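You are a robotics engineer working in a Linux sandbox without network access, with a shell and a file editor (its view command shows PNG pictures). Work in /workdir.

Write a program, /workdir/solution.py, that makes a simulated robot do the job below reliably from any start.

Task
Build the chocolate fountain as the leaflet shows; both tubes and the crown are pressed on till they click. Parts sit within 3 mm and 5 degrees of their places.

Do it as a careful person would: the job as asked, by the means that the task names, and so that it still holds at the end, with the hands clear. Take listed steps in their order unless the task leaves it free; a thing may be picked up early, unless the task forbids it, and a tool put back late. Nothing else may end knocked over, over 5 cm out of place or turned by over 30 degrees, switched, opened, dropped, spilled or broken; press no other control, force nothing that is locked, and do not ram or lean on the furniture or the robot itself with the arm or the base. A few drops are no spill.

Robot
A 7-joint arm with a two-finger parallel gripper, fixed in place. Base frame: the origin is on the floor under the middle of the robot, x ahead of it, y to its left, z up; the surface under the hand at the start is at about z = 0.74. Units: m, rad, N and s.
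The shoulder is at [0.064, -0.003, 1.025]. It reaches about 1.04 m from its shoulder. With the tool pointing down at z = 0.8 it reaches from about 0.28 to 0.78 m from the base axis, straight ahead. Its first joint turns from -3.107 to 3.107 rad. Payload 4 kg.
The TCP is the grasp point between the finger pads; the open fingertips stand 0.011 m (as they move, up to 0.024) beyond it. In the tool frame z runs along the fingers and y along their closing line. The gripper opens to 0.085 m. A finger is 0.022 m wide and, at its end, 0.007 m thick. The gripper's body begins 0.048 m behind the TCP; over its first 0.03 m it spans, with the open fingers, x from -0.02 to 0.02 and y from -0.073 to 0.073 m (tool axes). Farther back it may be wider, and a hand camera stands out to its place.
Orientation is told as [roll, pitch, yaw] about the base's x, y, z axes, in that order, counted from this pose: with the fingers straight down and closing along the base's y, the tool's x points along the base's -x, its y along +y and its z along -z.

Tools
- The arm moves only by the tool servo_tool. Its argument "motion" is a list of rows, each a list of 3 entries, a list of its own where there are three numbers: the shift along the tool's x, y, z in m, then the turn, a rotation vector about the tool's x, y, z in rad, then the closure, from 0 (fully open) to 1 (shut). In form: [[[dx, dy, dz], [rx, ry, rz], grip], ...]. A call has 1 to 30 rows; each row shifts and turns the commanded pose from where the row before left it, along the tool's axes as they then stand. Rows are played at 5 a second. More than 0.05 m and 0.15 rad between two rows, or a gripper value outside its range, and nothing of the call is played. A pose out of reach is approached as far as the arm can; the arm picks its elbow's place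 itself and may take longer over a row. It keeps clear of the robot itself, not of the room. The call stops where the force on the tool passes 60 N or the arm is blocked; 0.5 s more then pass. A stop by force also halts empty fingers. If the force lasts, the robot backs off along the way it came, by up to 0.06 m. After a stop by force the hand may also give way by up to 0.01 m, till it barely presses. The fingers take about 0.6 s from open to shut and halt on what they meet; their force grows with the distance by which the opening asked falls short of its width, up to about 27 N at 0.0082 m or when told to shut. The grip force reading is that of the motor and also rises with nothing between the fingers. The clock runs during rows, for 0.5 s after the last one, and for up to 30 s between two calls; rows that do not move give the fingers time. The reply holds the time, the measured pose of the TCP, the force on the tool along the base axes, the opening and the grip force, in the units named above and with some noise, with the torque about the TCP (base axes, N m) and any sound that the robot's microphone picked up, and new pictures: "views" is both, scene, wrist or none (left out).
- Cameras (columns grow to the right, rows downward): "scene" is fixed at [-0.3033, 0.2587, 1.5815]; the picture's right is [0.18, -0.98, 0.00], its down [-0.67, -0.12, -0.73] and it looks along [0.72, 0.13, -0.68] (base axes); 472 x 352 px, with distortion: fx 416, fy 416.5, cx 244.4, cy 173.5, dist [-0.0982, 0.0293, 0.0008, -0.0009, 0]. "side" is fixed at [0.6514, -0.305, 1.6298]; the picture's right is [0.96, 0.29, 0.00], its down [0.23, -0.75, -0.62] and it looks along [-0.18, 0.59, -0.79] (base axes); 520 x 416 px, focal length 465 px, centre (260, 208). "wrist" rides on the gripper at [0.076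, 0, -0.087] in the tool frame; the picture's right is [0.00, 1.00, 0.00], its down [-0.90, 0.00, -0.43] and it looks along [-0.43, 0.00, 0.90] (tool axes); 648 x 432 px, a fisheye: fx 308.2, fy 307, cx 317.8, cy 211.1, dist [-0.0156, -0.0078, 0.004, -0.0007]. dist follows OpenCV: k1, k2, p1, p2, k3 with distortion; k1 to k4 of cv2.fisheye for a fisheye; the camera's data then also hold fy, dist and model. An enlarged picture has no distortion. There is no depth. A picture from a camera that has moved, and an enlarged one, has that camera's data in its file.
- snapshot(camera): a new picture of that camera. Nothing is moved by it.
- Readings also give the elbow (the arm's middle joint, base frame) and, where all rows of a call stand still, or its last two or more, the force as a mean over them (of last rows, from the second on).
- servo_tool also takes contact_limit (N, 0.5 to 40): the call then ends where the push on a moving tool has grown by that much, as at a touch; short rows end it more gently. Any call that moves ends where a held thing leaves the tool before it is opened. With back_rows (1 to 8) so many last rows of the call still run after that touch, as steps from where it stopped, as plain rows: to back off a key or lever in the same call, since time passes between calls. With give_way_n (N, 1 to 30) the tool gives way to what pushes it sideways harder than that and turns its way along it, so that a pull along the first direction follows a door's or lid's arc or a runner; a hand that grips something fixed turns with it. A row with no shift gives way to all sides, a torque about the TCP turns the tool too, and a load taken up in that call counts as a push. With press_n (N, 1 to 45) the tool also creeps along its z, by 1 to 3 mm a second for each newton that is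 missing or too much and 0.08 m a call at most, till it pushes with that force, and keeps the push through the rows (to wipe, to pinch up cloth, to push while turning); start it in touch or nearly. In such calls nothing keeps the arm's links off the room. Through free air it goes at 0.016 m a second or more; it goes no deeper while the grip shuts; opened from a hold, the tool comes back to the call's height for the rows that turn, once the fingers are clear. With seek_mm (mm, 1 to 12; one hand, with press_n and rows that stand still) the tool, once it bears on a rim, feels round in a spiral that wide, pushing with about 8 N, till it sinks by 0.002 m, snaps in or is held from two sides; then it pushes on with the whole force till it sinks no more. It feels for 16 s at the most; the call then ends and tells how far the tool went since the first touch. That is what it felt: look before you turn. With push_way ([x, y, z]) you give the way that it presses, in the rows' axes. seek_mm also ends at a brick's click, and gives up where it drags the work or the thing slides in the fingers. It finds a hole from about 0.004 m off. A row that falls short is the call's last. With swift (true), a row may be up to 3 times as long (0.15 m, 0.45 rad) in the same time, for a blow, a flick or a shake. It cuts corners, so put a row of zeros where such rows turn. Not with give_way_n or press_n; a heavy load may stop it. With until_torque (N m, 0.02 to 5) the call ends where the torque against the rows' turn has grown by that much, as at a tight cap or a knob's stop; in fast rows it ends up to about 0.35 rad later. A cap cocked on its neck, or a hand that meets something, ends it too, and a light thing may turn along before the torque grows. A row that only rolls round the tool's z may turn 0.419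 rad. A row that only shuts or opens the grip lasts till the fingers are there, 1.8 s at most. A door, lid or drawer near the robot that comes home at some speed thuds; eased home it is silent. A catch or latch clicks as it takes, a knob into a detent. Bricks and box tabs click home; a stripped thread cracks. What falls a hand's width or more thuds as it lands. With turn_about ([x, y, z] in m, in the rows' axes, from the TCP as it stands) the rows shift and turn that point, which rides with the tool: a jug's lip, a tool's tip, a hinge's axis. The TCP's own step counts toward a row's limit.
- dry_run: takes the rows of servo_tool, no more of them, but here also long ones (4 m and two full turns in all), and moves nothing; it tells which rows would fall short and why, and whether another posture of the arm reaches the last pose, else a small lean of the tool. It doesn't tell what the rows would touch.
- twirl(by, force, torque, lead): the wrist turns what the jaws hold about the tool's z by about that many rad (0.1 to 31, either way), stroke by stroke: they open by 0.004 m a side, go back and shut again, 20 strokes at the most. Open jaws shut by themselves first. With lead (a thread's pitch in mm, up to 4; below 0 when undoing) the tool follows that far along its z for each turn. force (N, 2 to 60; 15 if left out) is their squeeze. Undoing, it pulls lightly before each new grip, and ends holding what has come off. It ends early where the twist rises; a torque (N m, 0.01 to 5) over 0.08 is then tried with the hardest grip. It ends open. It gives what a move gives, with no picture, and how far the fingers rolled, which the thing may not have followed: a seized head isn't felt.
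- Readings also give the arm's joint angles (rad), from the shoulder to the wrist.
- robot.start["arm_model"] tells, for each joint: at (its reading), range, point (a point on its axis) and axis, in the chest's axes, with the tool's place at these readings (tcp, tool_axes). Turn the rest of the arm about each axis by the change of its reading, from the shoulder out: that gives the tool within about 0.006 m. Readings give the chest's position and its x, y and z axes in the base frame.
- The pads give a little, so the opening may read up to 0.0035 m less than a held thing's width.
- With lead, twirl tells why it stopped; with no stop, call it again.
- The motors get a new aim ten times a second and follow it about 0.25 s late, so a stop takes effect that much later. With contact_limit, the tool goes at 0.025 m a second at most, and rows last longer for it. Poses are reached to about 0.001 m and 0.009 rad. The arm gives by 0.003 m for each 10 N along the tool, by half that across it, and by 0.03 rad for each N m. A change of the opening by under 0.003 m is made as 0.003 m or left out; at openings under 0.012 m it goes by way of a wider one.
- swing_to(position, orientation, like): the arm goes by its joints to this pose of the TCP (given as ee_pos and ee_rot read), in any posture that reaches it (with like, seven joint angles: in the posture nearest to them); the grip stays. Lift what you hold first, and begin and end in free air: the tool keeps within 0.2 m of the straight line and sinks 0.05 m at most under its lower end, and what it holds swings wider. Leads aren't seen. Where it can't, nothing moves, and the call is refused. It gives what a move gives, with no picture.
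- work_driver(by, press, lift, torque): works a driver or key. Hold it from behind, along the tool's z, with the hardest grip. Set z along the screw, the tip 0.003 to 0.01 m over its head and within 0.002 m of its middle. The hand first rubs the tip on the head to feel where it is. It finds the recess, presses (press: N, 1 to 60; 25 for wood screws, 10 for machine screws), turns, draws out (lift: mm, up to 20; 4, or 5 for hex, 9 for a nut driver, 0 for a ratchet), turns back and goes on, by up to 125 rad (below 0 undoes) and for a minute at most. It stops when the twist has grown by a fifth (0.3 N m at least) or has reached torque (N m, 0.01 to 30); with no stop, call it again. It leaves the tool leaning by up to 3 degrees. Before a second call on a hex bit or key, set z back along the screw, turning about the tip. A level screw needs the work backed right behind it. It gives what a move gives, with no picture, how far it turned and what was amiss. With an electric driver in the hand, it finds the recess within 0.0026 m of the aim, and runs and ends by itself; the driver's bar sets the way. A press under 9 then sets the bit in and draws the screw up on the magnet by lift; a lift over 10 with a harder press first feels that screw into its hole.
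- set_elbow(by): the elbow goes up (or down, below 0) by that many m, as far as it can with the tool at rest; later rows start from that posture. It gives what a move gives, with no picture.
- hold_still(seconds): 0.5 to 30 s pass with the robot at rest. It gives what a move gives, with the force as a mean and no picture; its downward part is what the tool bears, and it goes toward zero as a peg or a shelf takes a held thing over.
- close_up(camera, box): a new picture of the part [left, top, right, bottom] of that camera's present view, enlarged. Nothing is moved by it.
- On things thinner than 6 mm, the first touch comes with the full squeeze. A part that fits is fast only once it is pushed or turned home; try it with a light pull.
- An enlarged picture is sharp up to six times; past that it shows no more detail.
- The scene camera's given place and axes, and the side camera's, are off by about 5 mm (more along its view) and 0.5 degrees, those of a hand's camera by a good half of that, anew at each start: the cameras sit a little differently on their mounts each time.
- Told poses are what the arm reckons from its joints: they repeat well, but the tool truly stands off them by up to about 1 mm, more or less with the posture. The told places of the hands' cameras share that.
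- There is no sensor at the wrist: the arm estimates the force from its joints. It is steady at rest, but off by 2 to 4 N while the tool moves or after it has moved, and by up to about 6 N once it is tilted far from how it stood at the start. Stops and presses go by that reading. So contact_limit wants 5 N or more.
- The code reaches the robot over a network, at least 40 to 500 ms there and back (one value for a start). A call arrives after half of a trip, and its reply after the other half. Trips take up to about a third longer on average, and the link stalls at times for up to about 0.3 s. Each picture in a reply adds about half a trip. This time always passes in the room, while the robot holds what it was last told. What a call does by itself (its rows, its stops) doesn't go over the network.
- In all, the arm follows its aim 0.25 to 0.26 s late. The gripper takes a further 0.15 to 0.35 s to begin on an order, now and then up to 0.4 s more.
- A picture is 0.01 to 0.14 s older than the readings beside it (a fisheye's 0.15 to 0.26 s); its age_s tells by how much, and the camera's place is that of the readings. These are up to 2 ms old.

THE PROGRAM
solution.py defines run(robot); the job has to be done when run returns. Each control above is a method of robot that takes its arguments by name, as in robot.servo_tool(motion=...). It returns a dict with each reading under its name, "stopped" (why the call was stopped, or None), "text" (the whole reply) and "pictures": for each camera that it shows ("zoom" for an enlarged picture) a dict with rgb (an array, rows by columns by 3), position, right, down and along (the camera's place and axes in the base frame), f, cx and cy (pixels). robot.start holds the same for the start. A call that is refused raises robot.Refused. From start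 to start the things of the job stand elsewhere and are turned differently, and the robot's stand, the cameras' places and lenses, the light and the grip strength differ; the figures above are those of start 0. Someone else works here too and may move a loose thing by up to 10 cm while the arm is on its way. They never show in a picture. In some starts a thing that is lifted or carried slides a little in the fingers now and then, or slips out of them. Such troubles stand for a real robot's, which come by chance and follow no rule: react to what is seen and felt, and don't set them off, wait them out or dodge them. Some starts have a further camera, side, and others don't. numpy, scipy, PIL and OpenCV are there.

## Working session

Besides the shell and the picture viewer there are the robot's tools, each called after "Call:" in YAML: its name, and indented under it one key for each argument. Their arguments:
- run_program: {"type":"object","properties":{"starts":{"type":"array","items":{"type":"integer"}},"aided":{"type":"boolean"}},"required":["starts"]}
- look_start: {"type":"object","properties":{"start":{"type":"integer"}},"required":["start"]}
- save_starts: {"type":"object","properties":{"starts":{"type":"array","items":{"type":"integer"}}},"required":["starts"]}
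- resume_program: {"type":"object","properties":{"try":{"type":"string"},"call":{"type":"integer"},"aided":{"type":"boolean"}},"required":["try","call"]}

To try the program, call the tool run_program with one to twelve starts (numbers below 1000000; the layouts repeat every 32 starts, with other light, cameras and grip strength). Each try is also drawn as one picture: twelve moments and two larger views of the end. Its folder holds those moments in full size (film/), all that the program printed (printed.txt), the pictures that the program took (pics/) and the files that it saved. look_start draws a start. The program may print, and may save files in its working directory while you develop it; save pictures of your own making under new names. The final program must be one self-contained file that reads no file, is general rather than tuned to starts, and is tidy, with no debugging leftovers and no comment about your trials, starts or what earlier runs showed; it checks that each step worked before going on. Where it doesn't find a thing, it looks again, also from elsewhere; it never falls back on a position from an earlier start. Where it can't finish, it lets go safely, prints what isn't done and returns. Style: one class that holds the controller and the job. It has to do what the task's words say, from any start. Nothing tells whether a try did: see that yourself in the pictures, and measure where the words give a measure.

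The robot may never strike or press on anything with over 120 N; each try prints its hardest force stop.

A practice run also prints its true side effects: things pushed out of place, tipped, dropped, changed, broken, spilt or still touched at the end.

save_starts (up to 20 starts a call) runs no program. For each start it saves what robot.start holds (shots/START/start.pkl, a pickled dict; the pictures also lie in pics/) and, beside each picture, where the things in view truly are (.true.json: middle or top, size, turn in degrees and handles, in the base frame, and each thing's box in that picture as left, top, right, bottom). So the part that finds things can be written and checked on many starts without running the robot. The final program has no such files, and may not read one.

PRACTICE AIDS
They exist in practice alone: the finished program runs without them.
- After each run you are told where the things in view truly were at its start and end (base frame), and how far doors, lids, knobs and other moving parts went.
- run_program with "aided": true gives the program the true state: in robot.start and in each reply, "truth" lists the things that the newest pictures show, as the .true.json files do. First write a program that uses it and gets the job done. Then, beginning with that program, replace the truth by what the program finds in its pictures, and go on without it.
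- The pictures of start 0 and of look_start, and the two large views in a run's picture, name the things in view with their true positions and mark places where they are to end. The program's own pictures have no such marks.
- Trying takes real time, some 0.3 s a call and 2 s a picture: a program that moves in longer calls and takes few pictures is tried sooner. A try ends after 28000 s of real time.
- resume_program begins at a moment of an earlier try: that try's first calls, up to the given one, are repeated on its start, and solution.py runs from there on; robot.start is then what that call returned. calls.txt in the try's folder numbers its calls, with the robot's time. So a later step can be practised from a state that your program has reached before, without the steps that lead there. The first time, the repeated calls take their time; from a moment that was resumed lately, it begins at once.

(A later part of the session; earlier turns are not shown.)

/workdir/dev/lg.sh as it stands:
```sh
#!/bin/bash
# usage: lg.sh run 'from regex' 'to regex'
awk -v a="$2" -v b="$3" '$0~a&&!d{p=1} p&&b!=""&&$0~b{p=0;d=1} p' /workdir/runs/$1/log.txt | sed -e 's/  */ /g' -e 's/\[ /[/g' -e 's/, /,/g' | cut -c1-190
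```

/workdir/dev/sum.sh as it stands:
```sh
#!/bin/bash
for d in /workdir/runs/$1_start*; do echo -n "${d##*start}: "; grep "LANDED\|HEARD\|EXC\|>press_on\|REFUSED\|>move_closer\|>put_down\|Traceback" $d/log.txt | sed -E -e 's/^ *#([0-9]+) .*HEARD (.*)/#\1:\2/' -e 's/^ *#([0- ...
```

Call:
run_program:
  starts: [0,8,10,12,14,30,41,45]
  aided: true

```text
start 0: the program ran to its end; ended at 290 s after 176 calls; force stops 0; side effects: none; picture: runs/028_start0/film.png
truly, at the start (base frame, m): fountain base middle [0.452, 0.368, 0.789], turned -146.0 degrees; steel basin middle [0.285, 0.488, 0.754], turned -47.0 degrees; white auger middle [0.133, 0.604, 0.814], turned -13.0 degrees; large tier middle [0.605, 0.227, 0.757], turned -29.0 degrees; medium tier middle [0.828, 0.216, 0.756], turned -12.0 degrees; small tier middle [0.385, 0.2, 0.754], turned -90.0 degrees; long tube middle [0.438, 0.103, 0.789], turned -34.0 degrees; stepped tube middle [0.691, 0.06, 0.76], turned -63.0 degrees; steel crown middle [0.234, 0.328, 0.752], turned 97.0 degrees; auger stand middle [0.133, 0.604, 0.752], turned -13.0 degrees
truly, at the end (base frame, m): fountain base middle [0.537, 0.4, 0.789], turned -149.0 degrees; steel basin middle [0.538, 0.4, 0.816], turned -77.0 degrees; white auger middle [0.537, 0.4, 0.888], turned -59.0 degrees; large tier middle [0.605, 0.227, 0.757], turned -29.0 degrees; medium tier middle [0.828, 0.216, 0.756], turned -12.0 degrees; small tier middle [0.385, 0.2, 0.754], turned -90.0 degrees; long tube middle [0.438, 0.103, 0.789], turned -34.0 degrees; stepped tube middle [0.691, 0.06, 0.76], turned -63.0 degrees; steel crown middle [0.234, 0.328, 0.752], turned 97.0 degrees; fountain leaflet middle [0.506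, 0.703, 0.873], turned -36.0 degrees
Mishap: the base is no longer where it was.
Mishap: the auger slipped out of the fingers.
reached stop

start 8: the program ran to its end; ended at 332 s after 214 calls; force stops 0; side effects: none; picture: runs/028_start8/film.png
truly, at the start (base frame, m): fountain base middle [0.38, 0.355, 0.789], turned -37.0 degrees; steel basin middle [0.275, 0.523, 0.754], turned -43.0 degrees; white auger middle [0.036, 0.528, 0.814], turned -76.0 degrees; large tier middle [0.512, 0.24, 0.757], turned -135.0 degrees; medium tier middle [0.694, 0.27, 0.756], turned 158.0 degrees; small tier middle [0.423, 0.08, 0.754], turned 124.0 degrees; long tube middle [0.343, 0.165, 0.76], turned -37.0 degrees; stepped tube middle [0.61, 0.133, 0.76], turned 125.0 degrees; steel crown middle [0.208, 0.34, 0.752], turned 143.0 degrees
truly, at the end (base frame, m): fountain base middle [0.38, 0.355, 0.789], turned -37.0 degrees; steel basin middle [0.38, 0.355, 0.816], turned -63.0 degrees; white auger middle [0.38, 0.354, 0.888], turned 54.0 degrees; large tier middle [0.512, 0.24, 0.757], turned -135.0 degrees; medium tier middle [0.694, 0.27, 0.756], turned 158.0 degrees; small tier middle [0.423, 0.08, 0.754], turned 124.0 degrees; long tube middle [0.343, 0.165, 0.76], turned -37.0 degrees; stepped tube middle [0.61, 0.133, 0.76], turned 125.0 degrees; steel crown middle [0.208, 0.34, 0.752], turned 143.0 degrees
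Mishap: the auger slipped out of the fingers.
reached stop

start 10: the program ran to its end; ended at 275 s after 168 calls; force stops 0; side effects: none; picture: runs/028_start10/film.png
truly, at the start (base frame, m): fountain base middle [0.383, 0.504, 0.789], turned -44.0 degrees; steel basin middle [0.22, 0.598, 0.754], turned -43.0 degrees; white auger middle [0.159, 0.764, 0.814], turned -40.0 degrees; large tier middle [0.558, 0.393, 0.757], turned -139.0 degrees; medium tier middle [0.459, 0.24, 0.756], turned -53.0 degrees; small tier middle [0.258, 0.392, 0.754], turned -34.0 degrees; long tube middle [0.318, 0.292, 0.76], turned 31.0 degrees; stepped tube middle [0.592, 0.146, 0.76], turned -173.0 degrees; steel crown middle [0.049, 0.688, 0.752], turned 124.0 degrees
truly, at the end (base frame, m): fountain base middle [0.383, 0.504, 0.789], turned -44.0 degrees; steel basin middle [0.384, 0.505, 0.816], turned -67.0 degrees; white auger middle [0.384, 0.504, 0.888], turned -42.0 degrees; large tier middle [0.558, 0.393, 0.757], turned -139.0 degrees; medium tier middle [0.459, 0.24, 0.756], turned -53.0 degrees; small tier middle [0.258, 0.392, 0.754], turned -34.0 degrees; long tube middle [0.318, 0.292, 0.76], turned 31.0 degrees; stepped tube middle [0.592, 0.146, 0.76], turned -173.0 degrees; steel crown middle [0.049, 0.688, 0.752], turned 124.0 degrees; fountain leaflet middle [0.36, 0.822, 0.873], turned -49.0 degrees
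Mishap: the auger slipped out of the fingers.
reached stop

start 12: the program ran to its end; ended at 364 s after 218 calls; force stops 0; side effects: none; picture: runs/028_start12/film.png
truly, at the start (base frame, m): fountain base middle [0.433, 0.398, 0.789], turned -48.0 degrees; steel basin middle [0.275, 0.523, 0.754], turned 29.0 degrees; white auger middle [0.196, 0.698, 0.814], turned -27.0 degrees; large tier middle [0.569, 0.295, 0.757], turned -52.0 degrees; medium tier middle [0.762, 0.269, 0.756], turned 43.0 degrees; small tier middle [0.524, 0.106, 0.754], turned 44.0 degrees; long tube middle [0.741, 0.059, 0.76], turned -64.0 degrees; stepped tube middle [0.621, 0.165, 0.76], turned -7.0 degrees; steel crown middle [0.458, 0.219, 0.752], turned -42.0 degrees
truly, at the end (base frame, m): fountain base middle [0.433, 0.398, 0.789], turned -48.0 degrees; steel basin middle [0.433, 0.398, 0.816], turned 6.0 degrees; white auger middle [0.433, 0.398, 0.888], turned -48.0 degrees; large tier middle [0.569, 0.295, 0.757], turned -52.0 degrees; medium tier middle [0.762, 0.269, 0.756], turned 43.0 degrees; small tier middle [0.524, 0.106, 0.754], turned 44.0 degrees; long tube middle [0.741, 0.059, 0.76], turned -64.0 degrees; stepped tube middle [0.621, 0.165, 0.76], turned -7.0 degrees; steel crown middle [0.458, 0.219, 0.752], turned -42.0 degrees; fountain leaflet middle [0.459, 0.737, 0.873], turned -48.0 degrees
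Mishap: the auger slipped out of the fingers.
Mishap: the auger caught on the fountain.
reached stop

start 14: the program ran to its end; ended at 303 s after 169 calls; force stops 0; side effects: none; picture: runs/028_start14/film.png
truly, at the start (base frame, m): fountain base middle [0.4, 0.316, 0.789], turned -34.0 degrees; steel basin middle [0.255, 0.453, 0.754], turned -47.0 degrees; white auger middle [0.095, 0.537, 0.814], turned -71.0 degrees; large tier middle [0.575, 0.235, 0.757], turned -120.0 degrees; medium tier middle [0.791, 0.141, 0.756], turned 75.0 degrees; small tier middle [0.471, 0.061, 0.754], turned -40.0 degrees; long tube middle [0.715, -0.018, 0.76], turned 28.0 degrees; stepped tube middle [0.629, 0.06, 0.76], turned 165.0 degrees; steel crown middle [0.279, 0.223, 0.752], turned 127.0 degrees; fountain leaflet middle [0.432, 0.634, 0.873], turned -31.0 degrees; auger stand middle [0.095, 0.537, 0.752], turned -71.0 degrees
truly, at the end (base frame, m): fountain base middle [0.4, 0.316, 0.789], turned -34.0 degrees; steel basin middle [0.4, 0.316, 0.816], turned -77.0 degrees; white auger middle [0.399, 0.317, 0.888], turned -124.0 degrees; large tier middle [0.575, 0.235, 0.757], turned -120.0 degrees; medium tier middle [0.791, 0.141, 0.756], turned 75.0 degrees; small tier middle [0.471, 0.061, 0.754], turned -40.0 degrees; long tube middle [0.715, -0.018, 0.76], turned 28.0 degrees; stepped tube middle [0.629, 0.06, 0.76], turned 165.0 degrees; steel crown middle [0.279, 0.223, 0.752], turned 127.0 degrees; fountain leaflet middle [0.432, 0.634, 0.873], turned -31.0 degrees
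Mishap: the auger slipped out of the fingers.
reached stop

start 30: the program ran to its end; ended at 260 s after 160 calls; force stops 0; side effects: none; picture: runs/028_start30/film.png
truly, at the start (base frame, m): fountain base middle [0.432, 0.314, 0.789], turned -41.0 degrees; steel basin middle [0.228, 0.421, 0.754], turned -133.0 degrees; white auger middle [0.086, 0.514, 0.814], turned -71.0 degrees; large tier middle [0.548, 0.202, 0.757], turned -45.0 degrees; medium tier middle [0.74, 0.14, 0.756], turned 15.0 degrees; small tier middle [0.325, 0.159, 0.754], turned -103.0 degrees; long tube middle [0.479, 0.045, 0.76], turned 9.0 degrees; stepped tube middle [0.599, -0.029, 0.76], turned 16.0 degrees; steel crown middle [0.434, 0.123, 0.752], turned 16.0 degrees
truly, at the end (base frame, m): fountain base middle [0.432, 0.314, 0.789], turned -41.0 degrees; steel basin middle [0.432, 0.315, 0.816], turned -163.0 degrees; white auger middle [0.431, 0.314, 0.888], turned -131.0 degrees; large tier middle [0.548, 0.202, 0.757], turned -45.0 degrees; medium tier middle [0.74, 0.14, 0.756], turned 15.0 degrees; small tier middle [0.325, 0.159, 0.754], turned -103.0 degrees; long tube middle [0.479, 0.045, 0.76], turned 9.0 degrees; stepped tube middle [0.599, -0.029, 0.76], turned 16.0 degrees; steel crown middle [0.434, 0.123, 0.752], turned 16.0 degrees
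Mishap: the auger slipped out of the fingers.
reached stop

start 41: the program ran to its end; ended at 269 s after 162 calls; force stops 0; side effects: none; picture: runs/028_start41/film.png
truly, at the start (base frame, m): fountain base middle [0.497, 0.405, 0.789], turned -42.0 degrees; steel basin middle [0.354, 0.527, 0.754], turned -47.0 degrees; white auger middle [0.216, 0.648, 0.814], turned -10.0 degrees; large tier middle [0.624, 0.277, 0.757], turned -41.0 degrees; medium tier middle [0.8, 0.228, 0.756], turned -122.0 degrees; small tier middle [0.467, 0.242, 0.754], turned 142.0 degrees; long tube middle [0.682, 0.119, 0.76], turned -72.0 degrees; stepped tube middle [0.463, 0.121, 0.76], turned -26.0 degrees; steel crown middle [0.268, 0.417, 0.752], turned -125.0 degrees
truly, at the end (base frame, m): fountain base middle [0.497, 0.405, 0.789], turned -42.0 degrees; steel basin middle [0.496, 0.406, 0.816], turned -66.0 degrees; white auger middle [0.496, 0.406, 0.888], turned -42.0 degrees; large tier middle [0.624, 0.277, 0.757], turned -41.0 degrees; medium tier middle [0.8, 0.228, 0.756], turned -122.0 degrees; small tier middle [0.467, 0.242, 0.754], turned 142.0 degrees; long tube middle [0.682, 0.119, 0.76], turned -72.0 degrees; stepped tube middle [0.463, 0.121, 0.76], turned -26.0 degrees; steel crown middle [0.268, 0.417, 0.752], turned -125.0 degrees; fountain leaflet middle [0.515, 0.69, 0.873], turned -42.0 degrees
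Mishap: the auger slipped out of the fingers.
reached stop

start 45: the program ran to its end; ended at 583 s after 317 calls; force stops 0; side effects: none; picture: runs/028_start45/film.png
truly, at the start (base frame, m): fountain base middle [0.45, 0.416, 0.789], turned -52.0 degrees; steel basin middle [0.292, 0.566, 0.754], turned -47.0 degrees; white auger middle [0.191, 0.679, 0.814], turned -34.0 degrees; large tier middle [0.637, 0.361, 0.757], turned -51.0 degrees; medium tier middle [0.754, 0.237, 0.756], turned 50.0 degrees; small tier middle [0.593, 0.198, 0.754], turned -30.0 degrees; long tube middle [0.363, 0.294, 0.76], turned 94.0 degrees; stepped tube middle [0.681, 0.12, 0.76], turned -74.0 degrees; steel crown middle [0.179, 0.48, 0.752], turned -47.0 degrees
truly, at the end (base frame, m): fountain base middle [0.45, 0.416, 0.789], turned -52.0 degrees; steel basin middle [0.45, 0.416, 0.816], turned -65.0 degrees; white auger middle [0.462, 0.447, 0.827], turned 111.0 degrees; large tier middle [0.637, 0.361, 0.757], turned -51.0 degrees; medium tier middle [0.754, 0.237, 0.756], turned 50.0 degrees; small tier middle [0.593, 0.198, 0.754], turned -30.0 degrees; long tube middle [0.363, 0.294, 0.76], turned 94.0 degrees; stepped tube middle [0.681, 0.12, 0.76], turned -74.0 degrees; steel crown middle [0.179, 0.48, 0.752], turned -47.0 degrees
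Mishap: the auger slipped out of the fingers.
Mishap: the auger does not sit right.
Mishap: the auger does not sit right.
Mishap: the auger cannot be reached.
Mishap: the auger cannot be reached.
Mishap: the auger cannot be reached.
Mishap: the auger cannot be reached.
Mishap: the auger cannot be reached.
Mishap: the auger cannot be reached.
Mishap: the auger cannot be reached.
Mishap: the auger cannot be reached.
Mishap: the auger cannot be reached.
Not done: the auger is not in place, the long tube is not in place, the large tier is not in place, the stepped tube is not in place, the medium tier is not in place, the small tier is not in place, the crown is not in place.
```

```bash
cd /workdir && dev/sum.sh 028; dev/lg.sh 028_start45 'FORCED DROP' 'cannot be reached' | grep -v "servo\|swing" | cut -c1-230 | head -90
```

```text
0: [calibrate: the base is no longer where it was]     LANDED ('white auger', [0.132, 0.604, 0.814], 0, 0) [add: the auger slipped out of the fingers] 
10:     LANDED ('white auger', [0.211, 0.736, 0.806], 0, 0) [look_past_load: the auger slipped out of the fingers] 
12: #102:thud     LANDED ('white auger', [0.304, 0.617, 0.806], 0, 0) [look_past_load: the auger slipped out of the fingers] [seat: the auger caught on the fountain] put_down  
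14: #106:thud     LANDED ('white auger', [0.221, 0.492, 0.806], 0, 0) [look_past_load: the auger slipped out of the fingers] 
30:     LANDED ('white auger', [0.086, 0.514, 0.814], 0, 0) [add: the auger slipped out of the fingers] #121:REF 
41:     LANDED ('white auger', [0.215, 0.648, 0.814], 0, 0) [add: the auger slipped out of the fingers] 
45: #104:thud     LANDED ('white auger', [0.298, 0.702, 0.753], 90, 0) [look_past_load: the auger slipped out of the fingers] #129:REF #156:REF [add: the auger does not sit right] [add: the auger does not sit right] move_closer auger [move_closer: the auger cannot be reached] move_closer auger [move_closer: the auger cannot be reached] move_closer auger [move_closer: the auger cannot be reached] move_closer auger [move_closer: the auger cannot be reached] move_closer auger [move_closer: the auger cannot be reached] move_closer auger [move_closer: the auger cannot be reached] move_closer auger [move_closer: the auger cannot be reached] move_closer auger [move_closer: the auger cannot be reached] move_closer auger [move_closer: the auger cannot be reached] 
8: #122:thud     LANDED ('white auger', [0.154, 0.532, 0.753], 90, 0) [look_past_load: the auger slipped out of the fingers] 
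 FORCED DROP auger [234. 659. 893.] tilt 1.0 az -120 yaw -36.5 [7. -5. 3.]
 TEXT mean force: [0.26,0.14,-1.03] | moment: [0.09,0.09,-0.14] | heard: thud
 LANDED ('white auger',[0.298,0.702,0.753],90,0)
 EXC in look_past_load RuntimeError('the auger slipped out of the fingers')
>draw_back 
>add auger
>>locate auger
>>>find base auger
>>>>survey 
>>>>search_fallen auger
 confirm first 0.61 [298. 705. 749.] tilt 88.4 az 33 yaw -60.4 | 0.60 [298. 705. 749.] tilt 88.7 az 33 yaw -59.8 | 0.60 [298. 705. 750.] tilt 88.8 az 33 yaw -59.5
 confirm then 0.60 [298. 703. 755.] tilt 92.1 az 33 yaw -52.9 | 0.60 [298. 703. 752.] tilt 89.1 az 33 yaw -59.0 | 0.54 [298. 703. 756.] tilt 91.6 az 33 yaw -53.7 | 0.60 [298. 703. 753.] tilt
 confirm first 0.55 [-193. 1029. 800.] tilt 114.3 az 131 yaw 11.8 | 0.50 [-197. 1032. 801.] tilt 121.7 az 130 yaw 22.6
 confirm then TRUE ([0.298,0.702,0.753],90,-57.0)
 confirm first 0.52 [-244. 1087. 751.] tilt 91.8 az 135 yaw 36.8 | 0.52 [-244. 1086. 751.] tilt 91.9 az 136 yaw 36.3
 confirm then TRUE ([0.298,0.702,0.753],90,-57.0)
>>>search 
>>>find base auger
 fit[locate] zoom auger score 0.60 n 262 at [297.9 704.7 749.1] moved [0.3 0.3 -1.4] tilt 88.7 az 33 yaw -59.8 ERR [-0.1 2.7 -3.9] tilt 90 yaw -57.0 (#137)
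 fit[locate] zoom auger score 0.59 n 256 at [296. 702.8 753. ] moved [-0.6 -0.2 -1.3] tilt 87.4 az 33 yaw 157.0 ERR [-2. 0.8 0. ] tilt 90 yaw -57.0 (#137)
 fit[locate] zoom auger score 0.61 n 265 at [298.1 704.9 748.5] moved [-0.2 -0.2 -0.2] tilt 88.4 az 33 yaw -60.4 ERR [0.1 2.9 -4.5] tilt 90 yaw -57.0 (#137)
 fit[locate] zoom auger score 0.59 n 263 at [296.9 702.6 757. ] moved [4.2 3.4 -4.6] tilt 91.7 az 34 yaw -52.2 ERR [-1.1 0.6 4. ] tilt 90 yaw -57.0 (#137)
 fit[locate] zoom auger score 0.22 n 134 at [164.3 667.5 798.5] moved [1.2 -0.1 -4.5] tilt 165.2 az 174 yaw 63.7 ERR [-133.7 -34.5 45.5] tilt 90 yaw -57.0 (#137)
 fit[locate] zoom auger score 0.21 n 146 at [203.4 642.6 822. ] moved [0.1 0. -0.5] tilt 165.2 az -142 yaw 31.3 ERR [-94.6 -59.4 69. ] tilt 90 yaw -57.0 (#137)
 fit[locate] zoom auger score 0.44 n 76 at [185.3 500.4 823.6] moved [0.7 0.4 2.6] tilt 7.8 az 99 yaw 137.1 ERR [-112.7 -201.6 70.6] tilt 90 yaw -57.0 (#137)
 fit[locate] zoom auger score 0.16 n 208 at [223.1 632.7 853.4] moved [1.3 2.1 -2.9] tilt 80.2 az -141 yaw 127.2 ERR [-74.9 -69.3 100.4] tilt 90 yaw -57.0 (#137)
 fit[locate] zoom auger score 0.23 n 257 at [424.9 766.2 849.9] moved [-2.7 -5.2 -1.2] tilt 59.2 az 56 yaw 163.8 ERR [126.9 64.2 96.9] tilt 90 yaw -57.0 (#137)
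 fit[locate] zoom auger score 0.55 n 127 at [-192.7 1028.5 799.7] moved [0.7 -0.5 -0. ] tilt 114.3 az 131 yaw 11.8 ERR [-490.7 326.5 46.7] tilt 90 yaw -57.0 (#137)
 fit[locate] zoom auger score 0.20 n 269 at [510.9 728.8 812.1] moved [-3.6 -0.4 3.4] tilt 60.0 az 57 yaw -44.4 ERR [212.9 26.8 59.1] tilt 90 yaw -57.0 (#137)
 fit[locate] wide auger stand score 0.91 n 64 at [189.4 681. 751.8] moved [-0.4 0.9 -0.2] tilt 0.0 az 0 yaw 55.7 ERR [-1.6 2. -0.2] tilt 0 yaw -34.0 (#137)
 fit[locate] wide auger score 0.45 n 254 at [296.5 704.3 751.8] moved [-1.2 1.2 -0.6] tilt 88.7 az 33 yaw -60.1 ERR [-1.5 2.3 -1.2] tilt 90 yaw -57.0 (#137)
 fit[locate] zoom auger score 0.58 n 256 at [297.3 703.2 752.2] moved [-0.4 0. -0.2] tilt 89.3 az 33 yaw -58.6 ERR [-0.7 1.2 -0.8] tilt 90 yaw -57.0 (#137)
 fit[locate] wide long tube score 0.00 n 0 at [363. 291.8 760.2] moved [0. 0. 0.] tilt 85.6 az -85 yaw -85.4 ERR [0. -2.2 0.2] tilt 86 yaw 94.0 (#137)
 fit[locate] wide large tier score 0.51 n 195 at [636.9 363.5 756.5] moved [0. 3.6 -0.5] tilt 0.0 az 0 yaw 0.0 ERR [-0.1 2.5 -0.5] tilt 0 yaw -51.0 (#137)
 fit[locate] wide stepped tube score 0.00 n 0 at [681.9 118.8 760.3] moved [0. 0. 0.] tilt 96.6 az -73 yaw 106.6 ERR [0.9 -1.2 0.3] tilt 97 yaw -74.0 (#137)
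 fit[locate] wide medium tier score 0.59 n 178 at [754.8 239.2 755. ] moved [0.3 3.8 -0.5] tilt 0.0 az 0 yaw 0.0 ERR [0.8 2.2 -1. ] tilt 0 yaw 50.0 (#137)
 fit[locate] wide small tier score 0.00 n 0 at [592.8 196.6 754. ] moved [0. 0. 0.] tilt 0.0 az 0 yaw 0.0 ERR [-0.2 -1.4 0. ] tilt 0 yaw -30.0 (#137)
 fit[locate] wide crown score 0.00 n 0 at [178.2 481.5 752. ] moved [0. 0. 0.] tilt 0.0 az 0 yaw 0.0 ERR [-0.8 1.5 0. ] tilt 0 yaw -47.0 (#137)
>>plan_take auger
 plan lean 110 gap 25 cpu 0.2
>>take auger
>>>measure auger
 fit[measure] zoom auger score 0.58 n 251 at [297.5 702.7 751.1] moved [4.7 2.4 -1.1] tilt 90.6 az 33 yaw -55.2 ERR [-0.5 0.7 -1.9] tilt 90 yaw -57.0 (#141)
>>>measure auger
 fit[measure] zoom auger score 0.55 n 170 at [299. 704. 752.5] moved [0.1 0.3 -2.3] tilt 90.4 az 33 yaw -56.6 ERR [1. 2. -0.5] tilt 90 yaw -57.0 (#143)
>>>measure auger
 fit[measure] zoom auger score 0.42 n 98 at [299. 703.5 751.9] moved [-0.1 -0.5 -0.6] tilt 90.3 az 33 yaw -56.8 ERR [1. 1.5 -1.1] tilt 90 yaw -57.0 (#145)
>>>check_grip 
 grip change [-9.2 -2.3 13.9] [0.2 4.2 0.2]
 fit[check_grip] zoom auger score 0.42 n 44 at [294.1 702.7 800.5] moved [-5.1 -0.8 -3. ] tilt 86.2 az 33 yaw -59.8 ERR [-3.9 -0.3 -11.5] tilt 90 yaw -56.0 (#148)
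>>seat auger
>>>find base
>>>look_past_load 
 fountain score 0.71 n 466 at [449. 417.7 740.4] moved [0.1 0.3 0.4] ERR [-1. 1.7]
>>>check_grip 
 grip change [-0.5 1.7 5. ] [0.1 2.9 -0.6]
 fit[check_grip] zoom auger score 0.38 n 43 at [281. 240.5 1017.4] moved [1.4 0. -1.4] tilt 80.7 az 47 yaw -49.2 ERR [-2. -0.5 -7.6] tilt 82 yaw -128.0 (#154)
>>>check_grip 
 grip change [-2.9 1.4 10.8] [0.1 5. -0.5]
 fit[check_grip] zoom auger score 0.53 n 51 at [452.9 415. 943.3] moved [4.5 -2.3 -1. ] tilt 4.1 az 151 yaw -142.1 ERR [9.9 -4. -4.7] tilt 0 yaw 163.0 (#163)
>>>pass_gate auger
>>>>check_grip 
 grip change [2. -0.3 -3.9] [-0. -1. 0.1]
 fit[check_grip] zoom auger score 0.36 n 49 at [445.7 418.3 909.9] moved [-2.8 1.1 1.4] tilt 1.1 az -26 yaw -141.9 ERR [6.7 -2.7 -3.1] tilt 5 yaw 163.0 (#166)
>>>let_go 
>>is_seated auger
 fit[is_seated] zoom auger score 0.06 n 234 at [448.5 415. 882.6] moved [-0.6 -2.7 -5.9] tilt 2.1 az 121 yaw 37.9 ERR [71.5 -22. 41.6] tilt 70 yaw -162.0 (#179)
 fountain score 0.75 n 433 at [449.2 417.3 740.4] moved [0.2 -0.4 0.4] ERR [-0.8 1.3]
>>is_seated auger
 fit[is_seated] zoom auger score 0.13 n 114 at [447.1 416.9 888.1] moved [-1.9 -0.8 -0.4] tilt 1.7 az -159 yaw 37.9 ERR [70.1 -20.1 47.1] tilt 70 yaw -162.0 (#184)
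 fountain score 0.72 n 462 at [448.9 417.4 740.3] moved [-0.3 0.1 0.3] ERR [-1.1 1.4]
>>is_seated auger
 fit[is_seated] zoom auger score 0.12 n 155 at [450.9 417.1 887.5] moved [1.8 -0.6 -1. ] tilt 1.5 az -16 yaw 37.9 ERR [73.9 -19.9 46.5] tilt 70 yaw -162.0 (#188)
 EXC in add RuntimeError('the auger does not sit right')
>draw_back 
>add auger
>>locate auger
>>>find base auger
>>>search 
>>>find base auger
>>>>survey 
>>>>search_fallen auger
 confirm first 0.56 [376. 437. 845.] tilt 68.1 az 165 yaw -157.3 | 0.55 [377. 437. 844.] tilt 68.3 az 165 yaw -158.8 | 0.53 [376. 437. 845.] tilt 68.4 az 165 yaw -145.0
 confirm then 0.49 [388. 435. 838.] tilt 69.0 az 164 yaw -61.3 | 0.50 [385. 435. 841.] tilt 69.1 az 164 yaw 29.6 | 0.54 [376. 438. 845.] tilt 69.0 az 164 yaw -153.5 | 0.48 [381. 436. 844.] t
 confirm first 0.55 [451. 421. 810.] tilt 160.8 az 48 yaw -152.5 | 0.52 [448. 415. 822.] tilt 164.5 az 36 yaw -139.3 | 0.49 [451. 419. 807.] tilt 165.6 az 38 yaw -15.9
 confirm then 0.37 [452. 418. 803.] tilt 168.1 az -1 yaw -131.3 | 0.31 [446. 419. 824.] tilt 11.3 az -179 yaw -51.9 | 0.25 [454. 417. 807.] tilt 25.8 az 171 yaw -130.6 TRUE ([0.377,0.437,0.8
 confirm first 0.38 [439. 409. 851.] tilt 167.4 az 45 yaw -70.9 | 0.36 [439. 410. 857.] tilt 19.9 az -138 yaw -137.7
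 confirm then 0.25 [445. 417. 839.] tilt 11.1 az -158 yaw 115.8 | 0.24 [444. 414. 848.] tilt 13.8 az -144 yaw 126.3 TRUE ([0.377,0.437,0.841],70,-162.0)
 fit[locate] wide auger stand score 0.87 n 64 at [189.4 680.9 751.9] moved [0.1 -0.1 -0.1] tilt 0.0 az 0 yaw 55.7 ERR [-1.6 1.9 -0.1] tilt 0 yaw -34.0 (#216)
 fit[locate] wide auger score 0.30 n 107 at [447.4 416.4 881.5] moved [-1.7 -1.3 -1.8] tilt 10.6 az -156 yaw 96.5 ERR [70.4 -20.6 40.5] tilt 70 yaw -162.0 (#216)
```

```bash
cd /workdir && for k in 8 12; do echo == $k; dev/lg.sh 028_start$k 'FORCED DROP' 'END' | grep -v "servo\|swing\|fit.locate\|>find\|>search \|>>measure\|>check_grip" | cut -c1-200 | head -60; done; echo; for p in auger "long tube" "stepped tube" basin crown "small tier" "large tier"; do echo -n "$p: "; grep -h "fit\[check_grip\] zoom $p" runs/02[34]*/log.txt | sed -E 's/.* n ([0-9]+) at.*/\1/' | sort -n | awk '{a[NR]=$1} END{print a[1],a[int(NR*.1)],a[int(NR/2)],a[NR]}'; done
```

```text
== 8
 FORCED DROP auger [57. 525. 884.] tilt 0.2 az 179 yaw -78.3 [7. -1. 2.]
 TEXT mean force: [-1.95,-0.81,1.26] | moment: [0.08,-0.1,0.01] | heard: thud
 LANDED ('white auger',[0.154,0.532,0.753],90,0)
 EXC in look_past_load RuntimeError('the auger slipped out of the fingers')
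>draw_back 
>add auger
>>locate auger
>>>>survey 
>>>>search_fallen auger
 confirm first 0.60 [154. 533. 754.] tilt 91.2 az 11 yaw -80.3 | 0.60 [154. 533. 753.] tilt 91.1 az 11 yaw -80.3 | 0.60 [154. 533. 752.] tilt 90.8 az 11 yaw -80.0
 confirm then 0.61 [153. 532. 755.] tilt 92.1 az 10 yaw -81.2 | 0.53 [153. 532. 756.] tilt 92.4 az 11 yaw -81.6 | 0.52 [153. 532. 756.] tilt 92.8 az 11 yaw -81.3 | 0.60 [153. 532. 755.] tilt
 confirm first 0.26 [27. 490. 819.] tilt 172.7 az 159 yaw -17.3 | 0.22 [21. 491. 810.] tilt 172.0 az 150 yaw -59.9 | 0.21 [30. 494. 829.] tilt 161.7 az 168 yaw -172.9
 confirm then 0.19 [24. 495. 813.] tilt 170.2 az 174 yaw -6.5 | 0.16 [27. 495. 817.] tilt 167.8 az 174 yaw 0.2 | 0.17 [26. 494. 819.] tilt 172.7 az 171 yaw -10.8 | 0.15 [30. 495. 834.] tilt 
 confirm first 0.24 [122. 511. 844.] tilt 13.2 az -133 yaw 85.4 | 0.20 [134. 517. 823.] tilt 110.5 az 14 yaw -176.8 | 0.20 [136. 518. 820.] tilt 111.4 az 15 yaw 136.4
 confirm then TRUE ([0.154,0.532,0.753],90,-80.0)
>>plan_take auger
 plan lean -90 gap 25 cpu 0.1
>>take auger
 fit[measure] zoom auger score 0.57 n 248 at [154.2 531.9 752.7] moved [0.1 -0.6 -1.4] tilt 92.7 az 10 yaw -82.6 ERR [0.2 -0.1 -0.3] tilt 90 yaw -80.0 (#155)
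 fit[measure] zoom auger score 0.59 n 236 at [154.3 531.8 752.6] moved [0.1 -0.1 -0.1] tilt 92.0 az 10 yaw -81.9 ERR [0.3 -0.2 -0.4] tilt 90 yaw -80.0 (#157)
 fit[measure] zoom auger score 0.65 n 221 at [154.2 532. 752.6] moved [-0.1 0.2 -0. ] tilt 91.0 az 10 yaw -80.5 ERR [0.2 0. -0.4] tilt 90 yaw -80.0 (#159)
 grip change [0.5 -0.7 -0.1] [0. 0.3 -0.2]
 fit[check_grip] zoom auger score 0.58 n 215 at [154.3 532. 812.6] moved [-1.2 -0.7 -8.5] tilt 91.2 az 11 yaw -80.6 ERR [0.3 -0. -0.4] tilt 90 yaw -80.0 (#162)
>>seat auger
>>>look_past_load 
 fountain score 0.39 n 402 at [379. 354. 738.9] moved [0.5 -1.4 -1.1] ERR [-1. -1.]
 grip change [-1. 1.1 1.1] [0. -0.6 0.1]
 fit[check_grip] zoom auger score 0.40 n 214 at [577.1 155.8 945.8] moved [0.3 -8. 0.4] tilt 0.7 az -77 yaw 53.6 ERR [-0.9 -0.2 -0.2] tilt 1 yaw 31.0 (#168)
 grip change [-0.2 0.2 -0.2] [0. 0.3 -0.1]
 fit[check_grip] zoom auger score 0.44 n 214 at [379.2 354.1 944.6] moved [-0.3 0. 0.2] tilt 0.4 az 142 yaw 53.4 ERR [-1.8 0.1 0.6] tilt 1 yaw 31.0 (#171)
>>>pass_gate auger
 grip change [0. 0. 0.] [0. 0. 0.]
 fit[check_grip] zoom auger score 0.43 n 214 at [378.7 354.1 909.5] moved [0.1 -0.1 0. ] tilt 0.3 az 66 yaw 53.4 ERR [-1.3 0.1 0.5] tilt 1 yaw 31.0 (#174)
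 fountain None
 grip change [0.2 -0.7 -1.9] [0. 0.7 -0.2]
 fit[check_grip] zoom auger score 0.47 n 212 at [380.3 352.7 909.2] moved [0.8 -0.8 -0.2] tilt 1.2 az 131 yaw 63.5 ERR [-1.7 -0.3 0.2] tilt 0 yaw 40.0 (#183)
 grip change [0. 0. 0.] [-0. 0. -0.]
 fit[check_grip] zoom auger score 0.42 n 214 at [379.4 352.9 909.5] moved [-0. 0.1 0. ] tilt 0.2 az 55 yaw 43.1 ERR [-1.6 0.9 0.5] tilt 1 yaw 19.0 (#195)
 grip change [0. 0. 0.] [-0. 0. -0.]
 fit[check_grip] zoom auger score 0.44 n 212 at [379.1 352.8 908.5] moved [0. -0.4 0.1] tilt 0.4 az 123 yaw 73.2 ERR [-0.9 -1.2 0.5] tilt 0 yaw 49.0 (#203)
>>>let_go 
>>is_seated auger
 fit[is_seated] zoom auger score 0.48 n 239 at [377.9 354.6 887.9] moved [-1.2 0.5 -0.6] tilt 1.2 az -68 yaw 73.4 ERR [-2.1 0.6 -0.1] tilt 0 yaw 54.0 (#214)
== 12
 FORCED DROP auger [270. 650. 894.] tilt 0.3 az -63 yaw -31.0 [16. -15. 5.]
 TEXT mean force: [0.07,1.05,-0.84] | moment: [-0.12,-0.01,0.03] | heard: thud
 LANDED ('white auger',[0.304,0.617,0.806],0,0)
 EXC in look_past_load RuntimeError('the auger slipped out of the fingers')
>draw_back 
>add auger
>>locate auger
>>>>survey 
>>>>search_fallen auger
 confirm first 0.62 [306. 617. 801.] tilt 0.4 az 60 yaw -34.0 | 0.61 [306. 617. 802.] tilt 0.3 az 63 yaw -28.0 | 0.61 [306. 617. 801.] tilt 0.3 az 62 yaw -29.1
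 confirm then 0.63 [305. 616. 805.] tilt 0.1 az -9 yaw -15.2 | 0.66 [305. 616. 804.] tilt 0.2 az -5 yaw -32.4 | 0.64 [305. 616. 805.] tilt 0.0 az 4 yaw -15.0 | 0.64 [305. 616. 804.] tilt 0.1
 confirm first 0.41 [305. 618. 844.] tilt 161.6 az 66 yaw -114.6 | 0.40 [305. 615. 850.] tilt 166.7 az 69 yaw 119.4 | 0.40 [306. 618. 841.] tilt 161.6 az 65 yaw -113.1
 confirm then TRUE ([0.304,0.617,0.806],0,-29.0)
 confirm first 0.30 [220. 638. 841.] tilt 168.3 az 68 yaw -47.3 | 0.30 [220. 640. 844.] tilt 166.5 az 152 yaw -119.3 | 0.29 [220. 641. 846.] tilt 165.4 az 155 yaw -123.1
 confirm then 0.19 [218. 645. 825.] tilt 161.9 az 45 yaw -125.5 | 0.17 [220. 641. 839.] tilt 13.0 az -22 yaw 37.0 | 0.17 [217. 641. 835.] tilt 17.5 az -28 yaw -129.1 | 0.17 [228. 665. 826.] 
>>plan_take auger
 plan lean 5 gap 25 cpu 0.0
>>take auger
 fit[measure] zoom auger score 0.49 n 133 at [304.9 616.3 804.3] moved [-0.3 -0.1 -0.1] tilt 0.6 az -122 yaw -34.8 ERR [0.9 -0.7 -1.7] tilt 0 yaw -29.0 (#137)
 fit[measure] zoom auger score 0.64 n 136 at [304.7 616.1 806.5] moved [-0.2 -0.3 2.1] tilt 0.1 az -147 yaw -16.9 ERR [0.7 -0.9 0.5] tilt 0 yaw -29.0 (#139)
 fit[measure] zoom auger score 0.60 n 147 at [304.8 616.5 806.4] moved [0.1 0.4 -0. ] tilt 0.1 az -170 yaw -16.6 ERR [0.8 -0.5 0.4] tilt 0 yaw -29.0 (#146)
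 grip change [-0.4 0.8 0.5] [-0.1 0. -0. ]
 fit[check_grip] zoom auger score 0.58 n 120 at [305.4 615.8 866.6] moved [3.2 7.3 -1.1] tilt 0.2 az -170 yaw -16.6 ERR [0.4 -1.2 -0.4] tilt 0 yaw -29.0 (#149)
>>seat auger
>>>look_past_load 
 fountain score 0.79 n 379 at [434.5 397. 740.1] moved [0.2 0.3 0.1] ERR [1.5 -1. ]
 grip change [0.9 0.3 -0.1] [-0.2 0. -0. ]
 fit[check_grip] zoom auger score 0.52 n 120 at [435.6 396.9 945.2] moved [0.7 0.5 0.2] tilt 0.4 az 171 yaw -48.1 ERR [0.6 -1.1 -0.8] tilt 0 yaw -61.0 (#154)
>>>pass_gate auger
 grip change [0.1 0.5 0.8] [-0.1 0.3 0.1]
 fit[check_grip] zoom auger score 0.50 n 120 at [434.3 396.1 908.9] moved [0.1 -0.5 -0.7] tilt 0.2 az -131 yaw -48.2 ERR [0.3 -0.9 -1.1] tilt 0 yaw -61.0 (#157)
 EXC in seat RuntimeError('the auger caught on the fountain')
>draw_back 
>put_down 
 grip change [-2.9 -0.8 1.5] [0.2 -1. 0. ]
 fit[check_grip] zoom auger score 0.61 n 117 at [303.5 615.1 865.2] moved [-1. -1.3 -1.8] tilt 1.0 az 56 yaw -16.9 ERR [0.5 -0.9 -0.8] tilt 1 yaw -36.0 (#172)
>>let_go 
>add auger
>>locate auger
>>plan_take auger
 plan lean 5 gap 25 cpu 0.0
>>take auger
 fit[measure] zoom auger score 0.62 n 130 at [305.2 616.2 805. ] moved [-0.2 0.5 3.7] tilt 0.2 az -137 yaw -27.7 ERR [1.2 -0.8 -1. ] tilt 0 yaw -36.0 (#185)
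 fit[measure] zoom auger score 0.65 n 136 at [305.3 616.4 806.6] moved [0.1 0.2 1.5] tilt 0.1 az -160 yaw -28.1 ERR [1.3 -0.6 0.6] tilt 0 yaw -36.0 (#187)
 fit[measure] zoom auger score 0.56 n 147 at [305. 616. 805.9] moved [-0.3 -0.4 -0.7] tilt 0.3 az -133 yaw -33.5 ERR [1. -1. -0.1] tilt 0 yaw -36.0 (#194)
 grip change [0.2 -0.1 -1.6] [0.7 -0.2 0. ]
 fit[check_grip] zoom auger score 0.54 n 118 at [305.7 616.6 866.7] moved [-2.4 -7.7 0.9] tilt 0.6 az -22 yaw -33.5 ERR [0.7 -0.4 0.7] tilt 1 yaw -36.0 (#197)
>>seat auger
>>>look_past_load 
 fountain score 0.81 n 386 at [434.5 397.2 740.3] moved [-0. 0.2 0.3] ERR [1.5 -0.8]
 grip change [0.2 0.2 1.4] [-0.1 0.2 -0. ]
 fit[check_grip] zoom auger score 0.54 n 121 at [435. 396.6 943.1] moved [5.2 6.6 -2. ] tilt 0.4 az -167 yaw -48.1 ERR [1. -1.4 -0.9] tilt 0 yaw -50.0 (#202)
>>>pass_gate auger
 grip change [0.2 0.1 -0.3] [-0. 0.1 -0. ]
 fit[check_grip] zoom auger score 0.55 n 120 at [435.4 397.1 909.7] moved [0.1 0. 0.3] tilt 0.4 az -169 yaw -48.1 ERR [0.4 -0.9 -0.3] tilt 0 yaw -50.0 (#205)
>>>let_go 
>>is_seated auger
 fit[is_seated] zoom auger score 0.63 n 133 at [434.5 396.8 887.2] moved [-0.1 -0.4 -1.3] tilt 0.2 az -143 yaw -48.1 ERR [1.5 -1.2 -0.8] tilt 0 yaw -48.0 (#218)

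auger: 110 115 124 144
long tube: 107 162 171 216
stepped tube: 118 146 189 276
basin: 258 263 266 274
crown: 172 182 189 213
small tier: 149 150 152 166
large tier: 147 148 150 161
```

```bash
cd /workdir && grep -n "#15[5-9]\|#16[0-6]" runs/028_start12/log.txt | cut -c1-200 | grep -v fit; echo; grep -n "#17[5-9]\|#18[0-9]\|#19[0-9]\|#20[0-9]\|#21[0-3]" runs/028_start8/log.txt | grep -v fit | cut -c1-170; grep "yaw" runs/028_start{0,10,14,30,41}/log.txt | grep "fit.measure. zoom auger score" | sed -E 's/.*start([0-9]+).*score ([0-9.]+) .*az [-0-9]+ yaw ([-0-9.]+) ERR (.*) tilt.*yaw (.*)/\1 \2 \3 \4 \5/'
```

```text
230:  #155 270.0 servo  1x d[-0.5  0.1  0.1] r0.2 -> p[433.2, 396.5, 1026.1] f[-0.9, 0.8, -0.8] gap 8.7 gf 32  
232:  #156 272.5 servo cont=7 8x d[-3.   0.1 34.9] r0.0 -> p[432.4, 396.1, 990.6] f[0.3, 1.2, -0.1] gap 8.7 gf 33  
236:  #158 274.1 servo  1x d[ 0.5 -0.4 -0.4] r0.0 -> p[432.7, 397.3, 990.7] f[-0.4, 0.8, -0.6] gap 8.7 gf 32  
237:  #159 275.1 servo  1x d[-0.4  0.1 -0.4] r0.0 -> p[432.6, 395.9, 991.6] f[0.3, 1.1, -0.6] gap 8.7 gf 33  
238:  #160 276.2 servo  1x d[ 0.3 -0.6  0.3] r0.0 -> p[431.6, 397.5, 991.5] f[-0.3, 2.0, -0.8] gap 8.7 gf 33  
239:  #161 277.2 servo  1x d[0.1 0.7 0.2] r0.0 -> p[432.8, 397.0, 991.3] f[-0.2, 1.6, -0.9] gap 8.7 gf 32  
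240:  #162 278.2 servo  1x d[-0.4  0.1  0. ] r0.0 -> p[432.6, 396.4, 991.0] f[-0.7, 1.5, -0.2] gap 8.7 gf 32  
241:  #163 280.1 servo cont=7 5x d[-1.3  0.1 14.7] r0.0 -> p[432.4, 397.0, 981.4] f[-0.8, 0.9, 5.9] gap 8.7 gf 33  
242:  #164 281.6 servo cont=7 8x d[-2.   0.1 23.1] r0.0 -> p[432.9, 397.4, 981.4] f[-1.0, 1.6, 0.7] gap 8.7 gf 33 STOP row 4: 
243:  #166 284.6 servo cont=10 8x d[-2.   0.1 23.2] r0.0 -> p[432.9, 397.3, 981.5] f[-1.1, 1.6, -1.2] gap 8.7 gf 33 STOP row 4: 

255:  #175 281.5 servo  1x d[-0.1 -0.4 -0.2] r0.0 -> p[383.5, 339.7, 977.8] f[-2.0, 1.9, 0.8] gap 8.5 gf 34  
256:  #176 282.5 servo  1x d[0.3 0.2 0.3] r0.0 -> p[383.4, 339.8, 977.6] f[-2.2, 1.9, 0.9] gap 8.5 gf 34  
257:  #177 284.4 servo cont=7 6x d[15.3 -0.   0.3] r0.0 -> p[382.4, 340.1, 969.6] f[-0.7, 1.9, 1.8] gap 8.5 gf 34 STOP row 6: 
258:  #179 287.1 servo cont=10 3x d[ 7.3 -0.   0.1] r0.0 -> p[382.3, 340.2, 969.6] f[-1.7, 0.9, 2.5] gap 8.5 gf 33 STOP row 3: 
259:  #181 289.7 servo  3x d[-7.7  0.  -0.1] r0.0 -> p[383.0, 340.0, 977.0] f[-1.5, 1.8, -0.8] gap 8.5 gf 34  
261:  #182 291.0 servo cont=7 3x d[-0.1 -2.8 -0.2] r10.0 -> p[385.3, 340.4, 977.3] f[-1.6, 0.6, 0.4] gap 8.5 gf 34  
265:  #184 292.3 servo  1x d[-0.   0.3  0.4] r1.2 -> p[385.4, 340.5, 977.3] f[-1.3, 1.0, -1.3] gap 8.5 gf 34  
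266:  #185 293.3 servo  1x d[ 0.   0.4 -0.2] r0.0 -> p[385.3, 340.5, 977.3] f[-1.4, 1.0, -1.3] gap 8.5 gf 34  
267:  #186 294.2 servo  1x d[ 0.   0.4 -0.2] r0.0 -> p[384.1, 340.5, 976.9] f[-2.0, 1.5, -0.2] gap 8.5 gf 33  
268:  #187 295.1 servo  1x d[-0.2 -0.4 -0.5] r0.0 -> p[385.5, 339.4, 977.1] f[-2.4, 2.3, -0.1] gap 8.5 gf 34  
269:  #188 296.1 servo  1x d[-0.1  0.3  0.6] r0.0 -> p[384.3, 340.8, 976.9] f[-1.4, 1.6, -0.2] gap 8.5 gf 34  
270:  #189 297.9 servo cont=7 5x d[14.6 -0.1  0. ] r0.0 -> p[384.2, 340.4, 968.9] f[-1.8, 2.4, 1.2] gap 8.5 gf 34 STOP row 5: 
271:  #191 300.7 servo cont=10 3x d[ 6.7  0.  -0. ] r0.0 -> p[383.9, 340.5, 968.9] f[-2.0, 1.2, 1.2] gap 8.5 gf 34 STOP row 3: 
272:  #193 303.3 servo  3x d[-8.3 -0.   0. ] r0.0 -> p[384.7, 340.5, 977.0] f[-2.2, 1.8, -0.7] gap 8.5 gf 34  
273:  #194 305.0 servo cont=7 5x d[-0.1  4.  -0.2] r20.0 -> p[380.6, 338.9, 977.4] f[-0.5, 0.2, 1.9] gap 8.5 gf 34  
277:  #196 306.3 servo  1x d[-0.   0.2  1.2] r0.0 -> p[380.1, 340.6, 977.3] f[-1.4, 0.9, 0.7] gap 8.5 gf 34  
278:  #197 308.1 servo cont=7 5x d[14.9 -0.1  0.1] r0.0 -> p[379.9, 341.3, 970.3] f[-1.1, 1.7, 1.6] gap 8.5 gf 34 STOP row 5: 
279:  #199 310.8 servo cont=10 3x d[ 7.8 -0.1  0.1] r0.0 -> p[380.0, 340.5, 970.0] f[-0.1, 2.8, 1.9] gap 8.5 gf 34 STOP row 3: 
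280:  #201 313.4 servo  3x d[-7.1  0.1 -0.1] r0.0 -> p[380.2, 340.3, 977.2] f[-1.6, 0.6, 0.2] gap 8.5 gf 34  
281:  #202 315.5 servo cont=7 7x d[ 0.1 -7.2 -0.4] r30.0 -> p[387.1, 341.2, 976.2] f[-2.8, 1.6, 0.5] gap 8.5 gf 34  
285:  #204 316.8 servo  1x d[-0.8 -0.2  0.7] r0.0 -> p[387.5, 342.2, 977.7] f[-3.1, 0.6, 0.1] gap 8.5 gf 34  
286:  #205 317.8 servo  1x d[0.2 0.4 0.2] r0.0 -> p[387.6, 342.1, 977.6] f[-3.4, 0.7, 0.5] gap 8.5 gf 33  
287:  #206 318.7 servo  1x d[0.2 0.4 0.3] r0.0 -> p[386.6, 342.5, 977.4] f[-1.7, 0.8, 0.2] gap 8.5 gf 33  
288:  #207 320.6 servo cont=7 6x d[15.  -0.1  0.1] r0.0 -> p[386.7, 342.2, 962.1] f[-1.8, 1.1, -0.3] gap 8.5 gf 34  
289:  #208 322.3 servo cont=7 6x d[17.8 -0.1  0.1] r0.0 -> p[386.5, 342.5, 956.3] f[-1.7, 1.5, 0.9] gap 8.5 gf 34 STOP row 5: 
290:  #210 325.3 servo  5x d[-0.  -4.8  0.5] r20.0 -> p[390.0, 345.3, 956.7] f[-2.8, 0.7, 0.6] gap 8.5 gf 34  
291:  #211 326.6 servo  3x d[ 0.   2.4 -0.1] r10.0 -> p[388.3, 343.4, 956.4] f[-1.4, 1.5, -0.8] gap 8.5 gf 34  
293:  #212 328.5 servo  4x d[0. 0. 0.] r0.0 -> p[388.4, 343.7, 956.4] f[-1.7, 0.5, -0.5] gap 25.3 gf 0  
294:  #213 331.1 servo  9x d[ -0.  -0. -90.] r0.0 -> p[444.8, 274.1, 957.0] f[-0.9, 0.4, -0.1] gap 25.3 gf 0  
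0 0.63 -13.1 [-1.3 -0.6 -0.7] -13.0 (#105)
0 0.57 -13.1 [-1.6 -0.5 -0.3] -13.0 (#107)
0 0.54 -13.1 [-1.2 -0.7  0. ] -13.0 (#109)
0 0.61 -15.3 [-1.2 -0.7 -1.4] -18.0 (#149)
0 0.61 -14.3 [-0.9 -0.7 -0.2] -18.0 (#151)
0 0.54 -13.2 [-0.9 -0.6  0. ] -18.0 (#155)
10 0.65 -39.8 [-0.8 -1.1 -0.5] -40.0 (#91)
10 0.55 -39.8 [-0.4 -1.2 -0.6] -40.0 (#93)
10 0.49 -39.8 [-0.3 -1.4 -0.2] -40.0 (#100)
10 0.52 57.0 [-0.1 -2.   2. ] -30.0 (#140)
10 0.46 4.4 [-0.1 -2.4 -0.1] -30.0 (#142)
10 0.53 -29.4 [-0.4 -1.9 -0.4] -30.0 (#149)
14 0.57 -70.8 [-0.5 -0.  -0.1] -71.0 (#96)
14 0.59 -70.8 [-0.3  0.2 -0. ] -71.0 (#98)
14 0.55 -70.7 [-0.2  0.4  0.2] -71.0 (#101)
14 0.61 -71.5 [-0.7 -0.4 -0.5] -80.0 (#141)
14 0.61 -71.3 [-0.7 -0.2  0.4] -80.0 (#143)
14 0.58 -78.4 [-0.5 -0.7 -0.3] -80.0 (#150)
30 0.61 -71.3 [-1.2 -0.4 -0.4] -71.0 (#91)
30 0.62 -71.3 [-1.2 -0.  -0.1] -71.0 (#93)
30 0.55 -71.3 [-0.9 -0.4  0.6] -71.0 (#95)
30 0.60 -74.2 [-1.  -0.6 -1.1] -71.0 (#133)
30 0.61 -70.4 [-0.9 -0.1 -0.4] -71.0 (#135)
30 0.56 -64.2 [-0.8  0.1  0.5] -71.0 (#137)
41 0.58 -9.2 [-1.6 -0.3 -0.6] -10.0 (#94)
41 0.56 -9.2 [-1.8 -0.6 -0.3] -10.0 (#96)
41 0.44 -9.1 [-1.5 -0.3 -0.3] -10.0 (#99)
41 0.36 -16.9 [-2.  -0.6 -1.9] -10.0 (#137)
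41 0.55 -5.9 [-1.9 -0.4 -0.3] -10.0 (#139)
41 0.43 4.3 [-2.  -0.5  0.6] -10.0 (#142)
```

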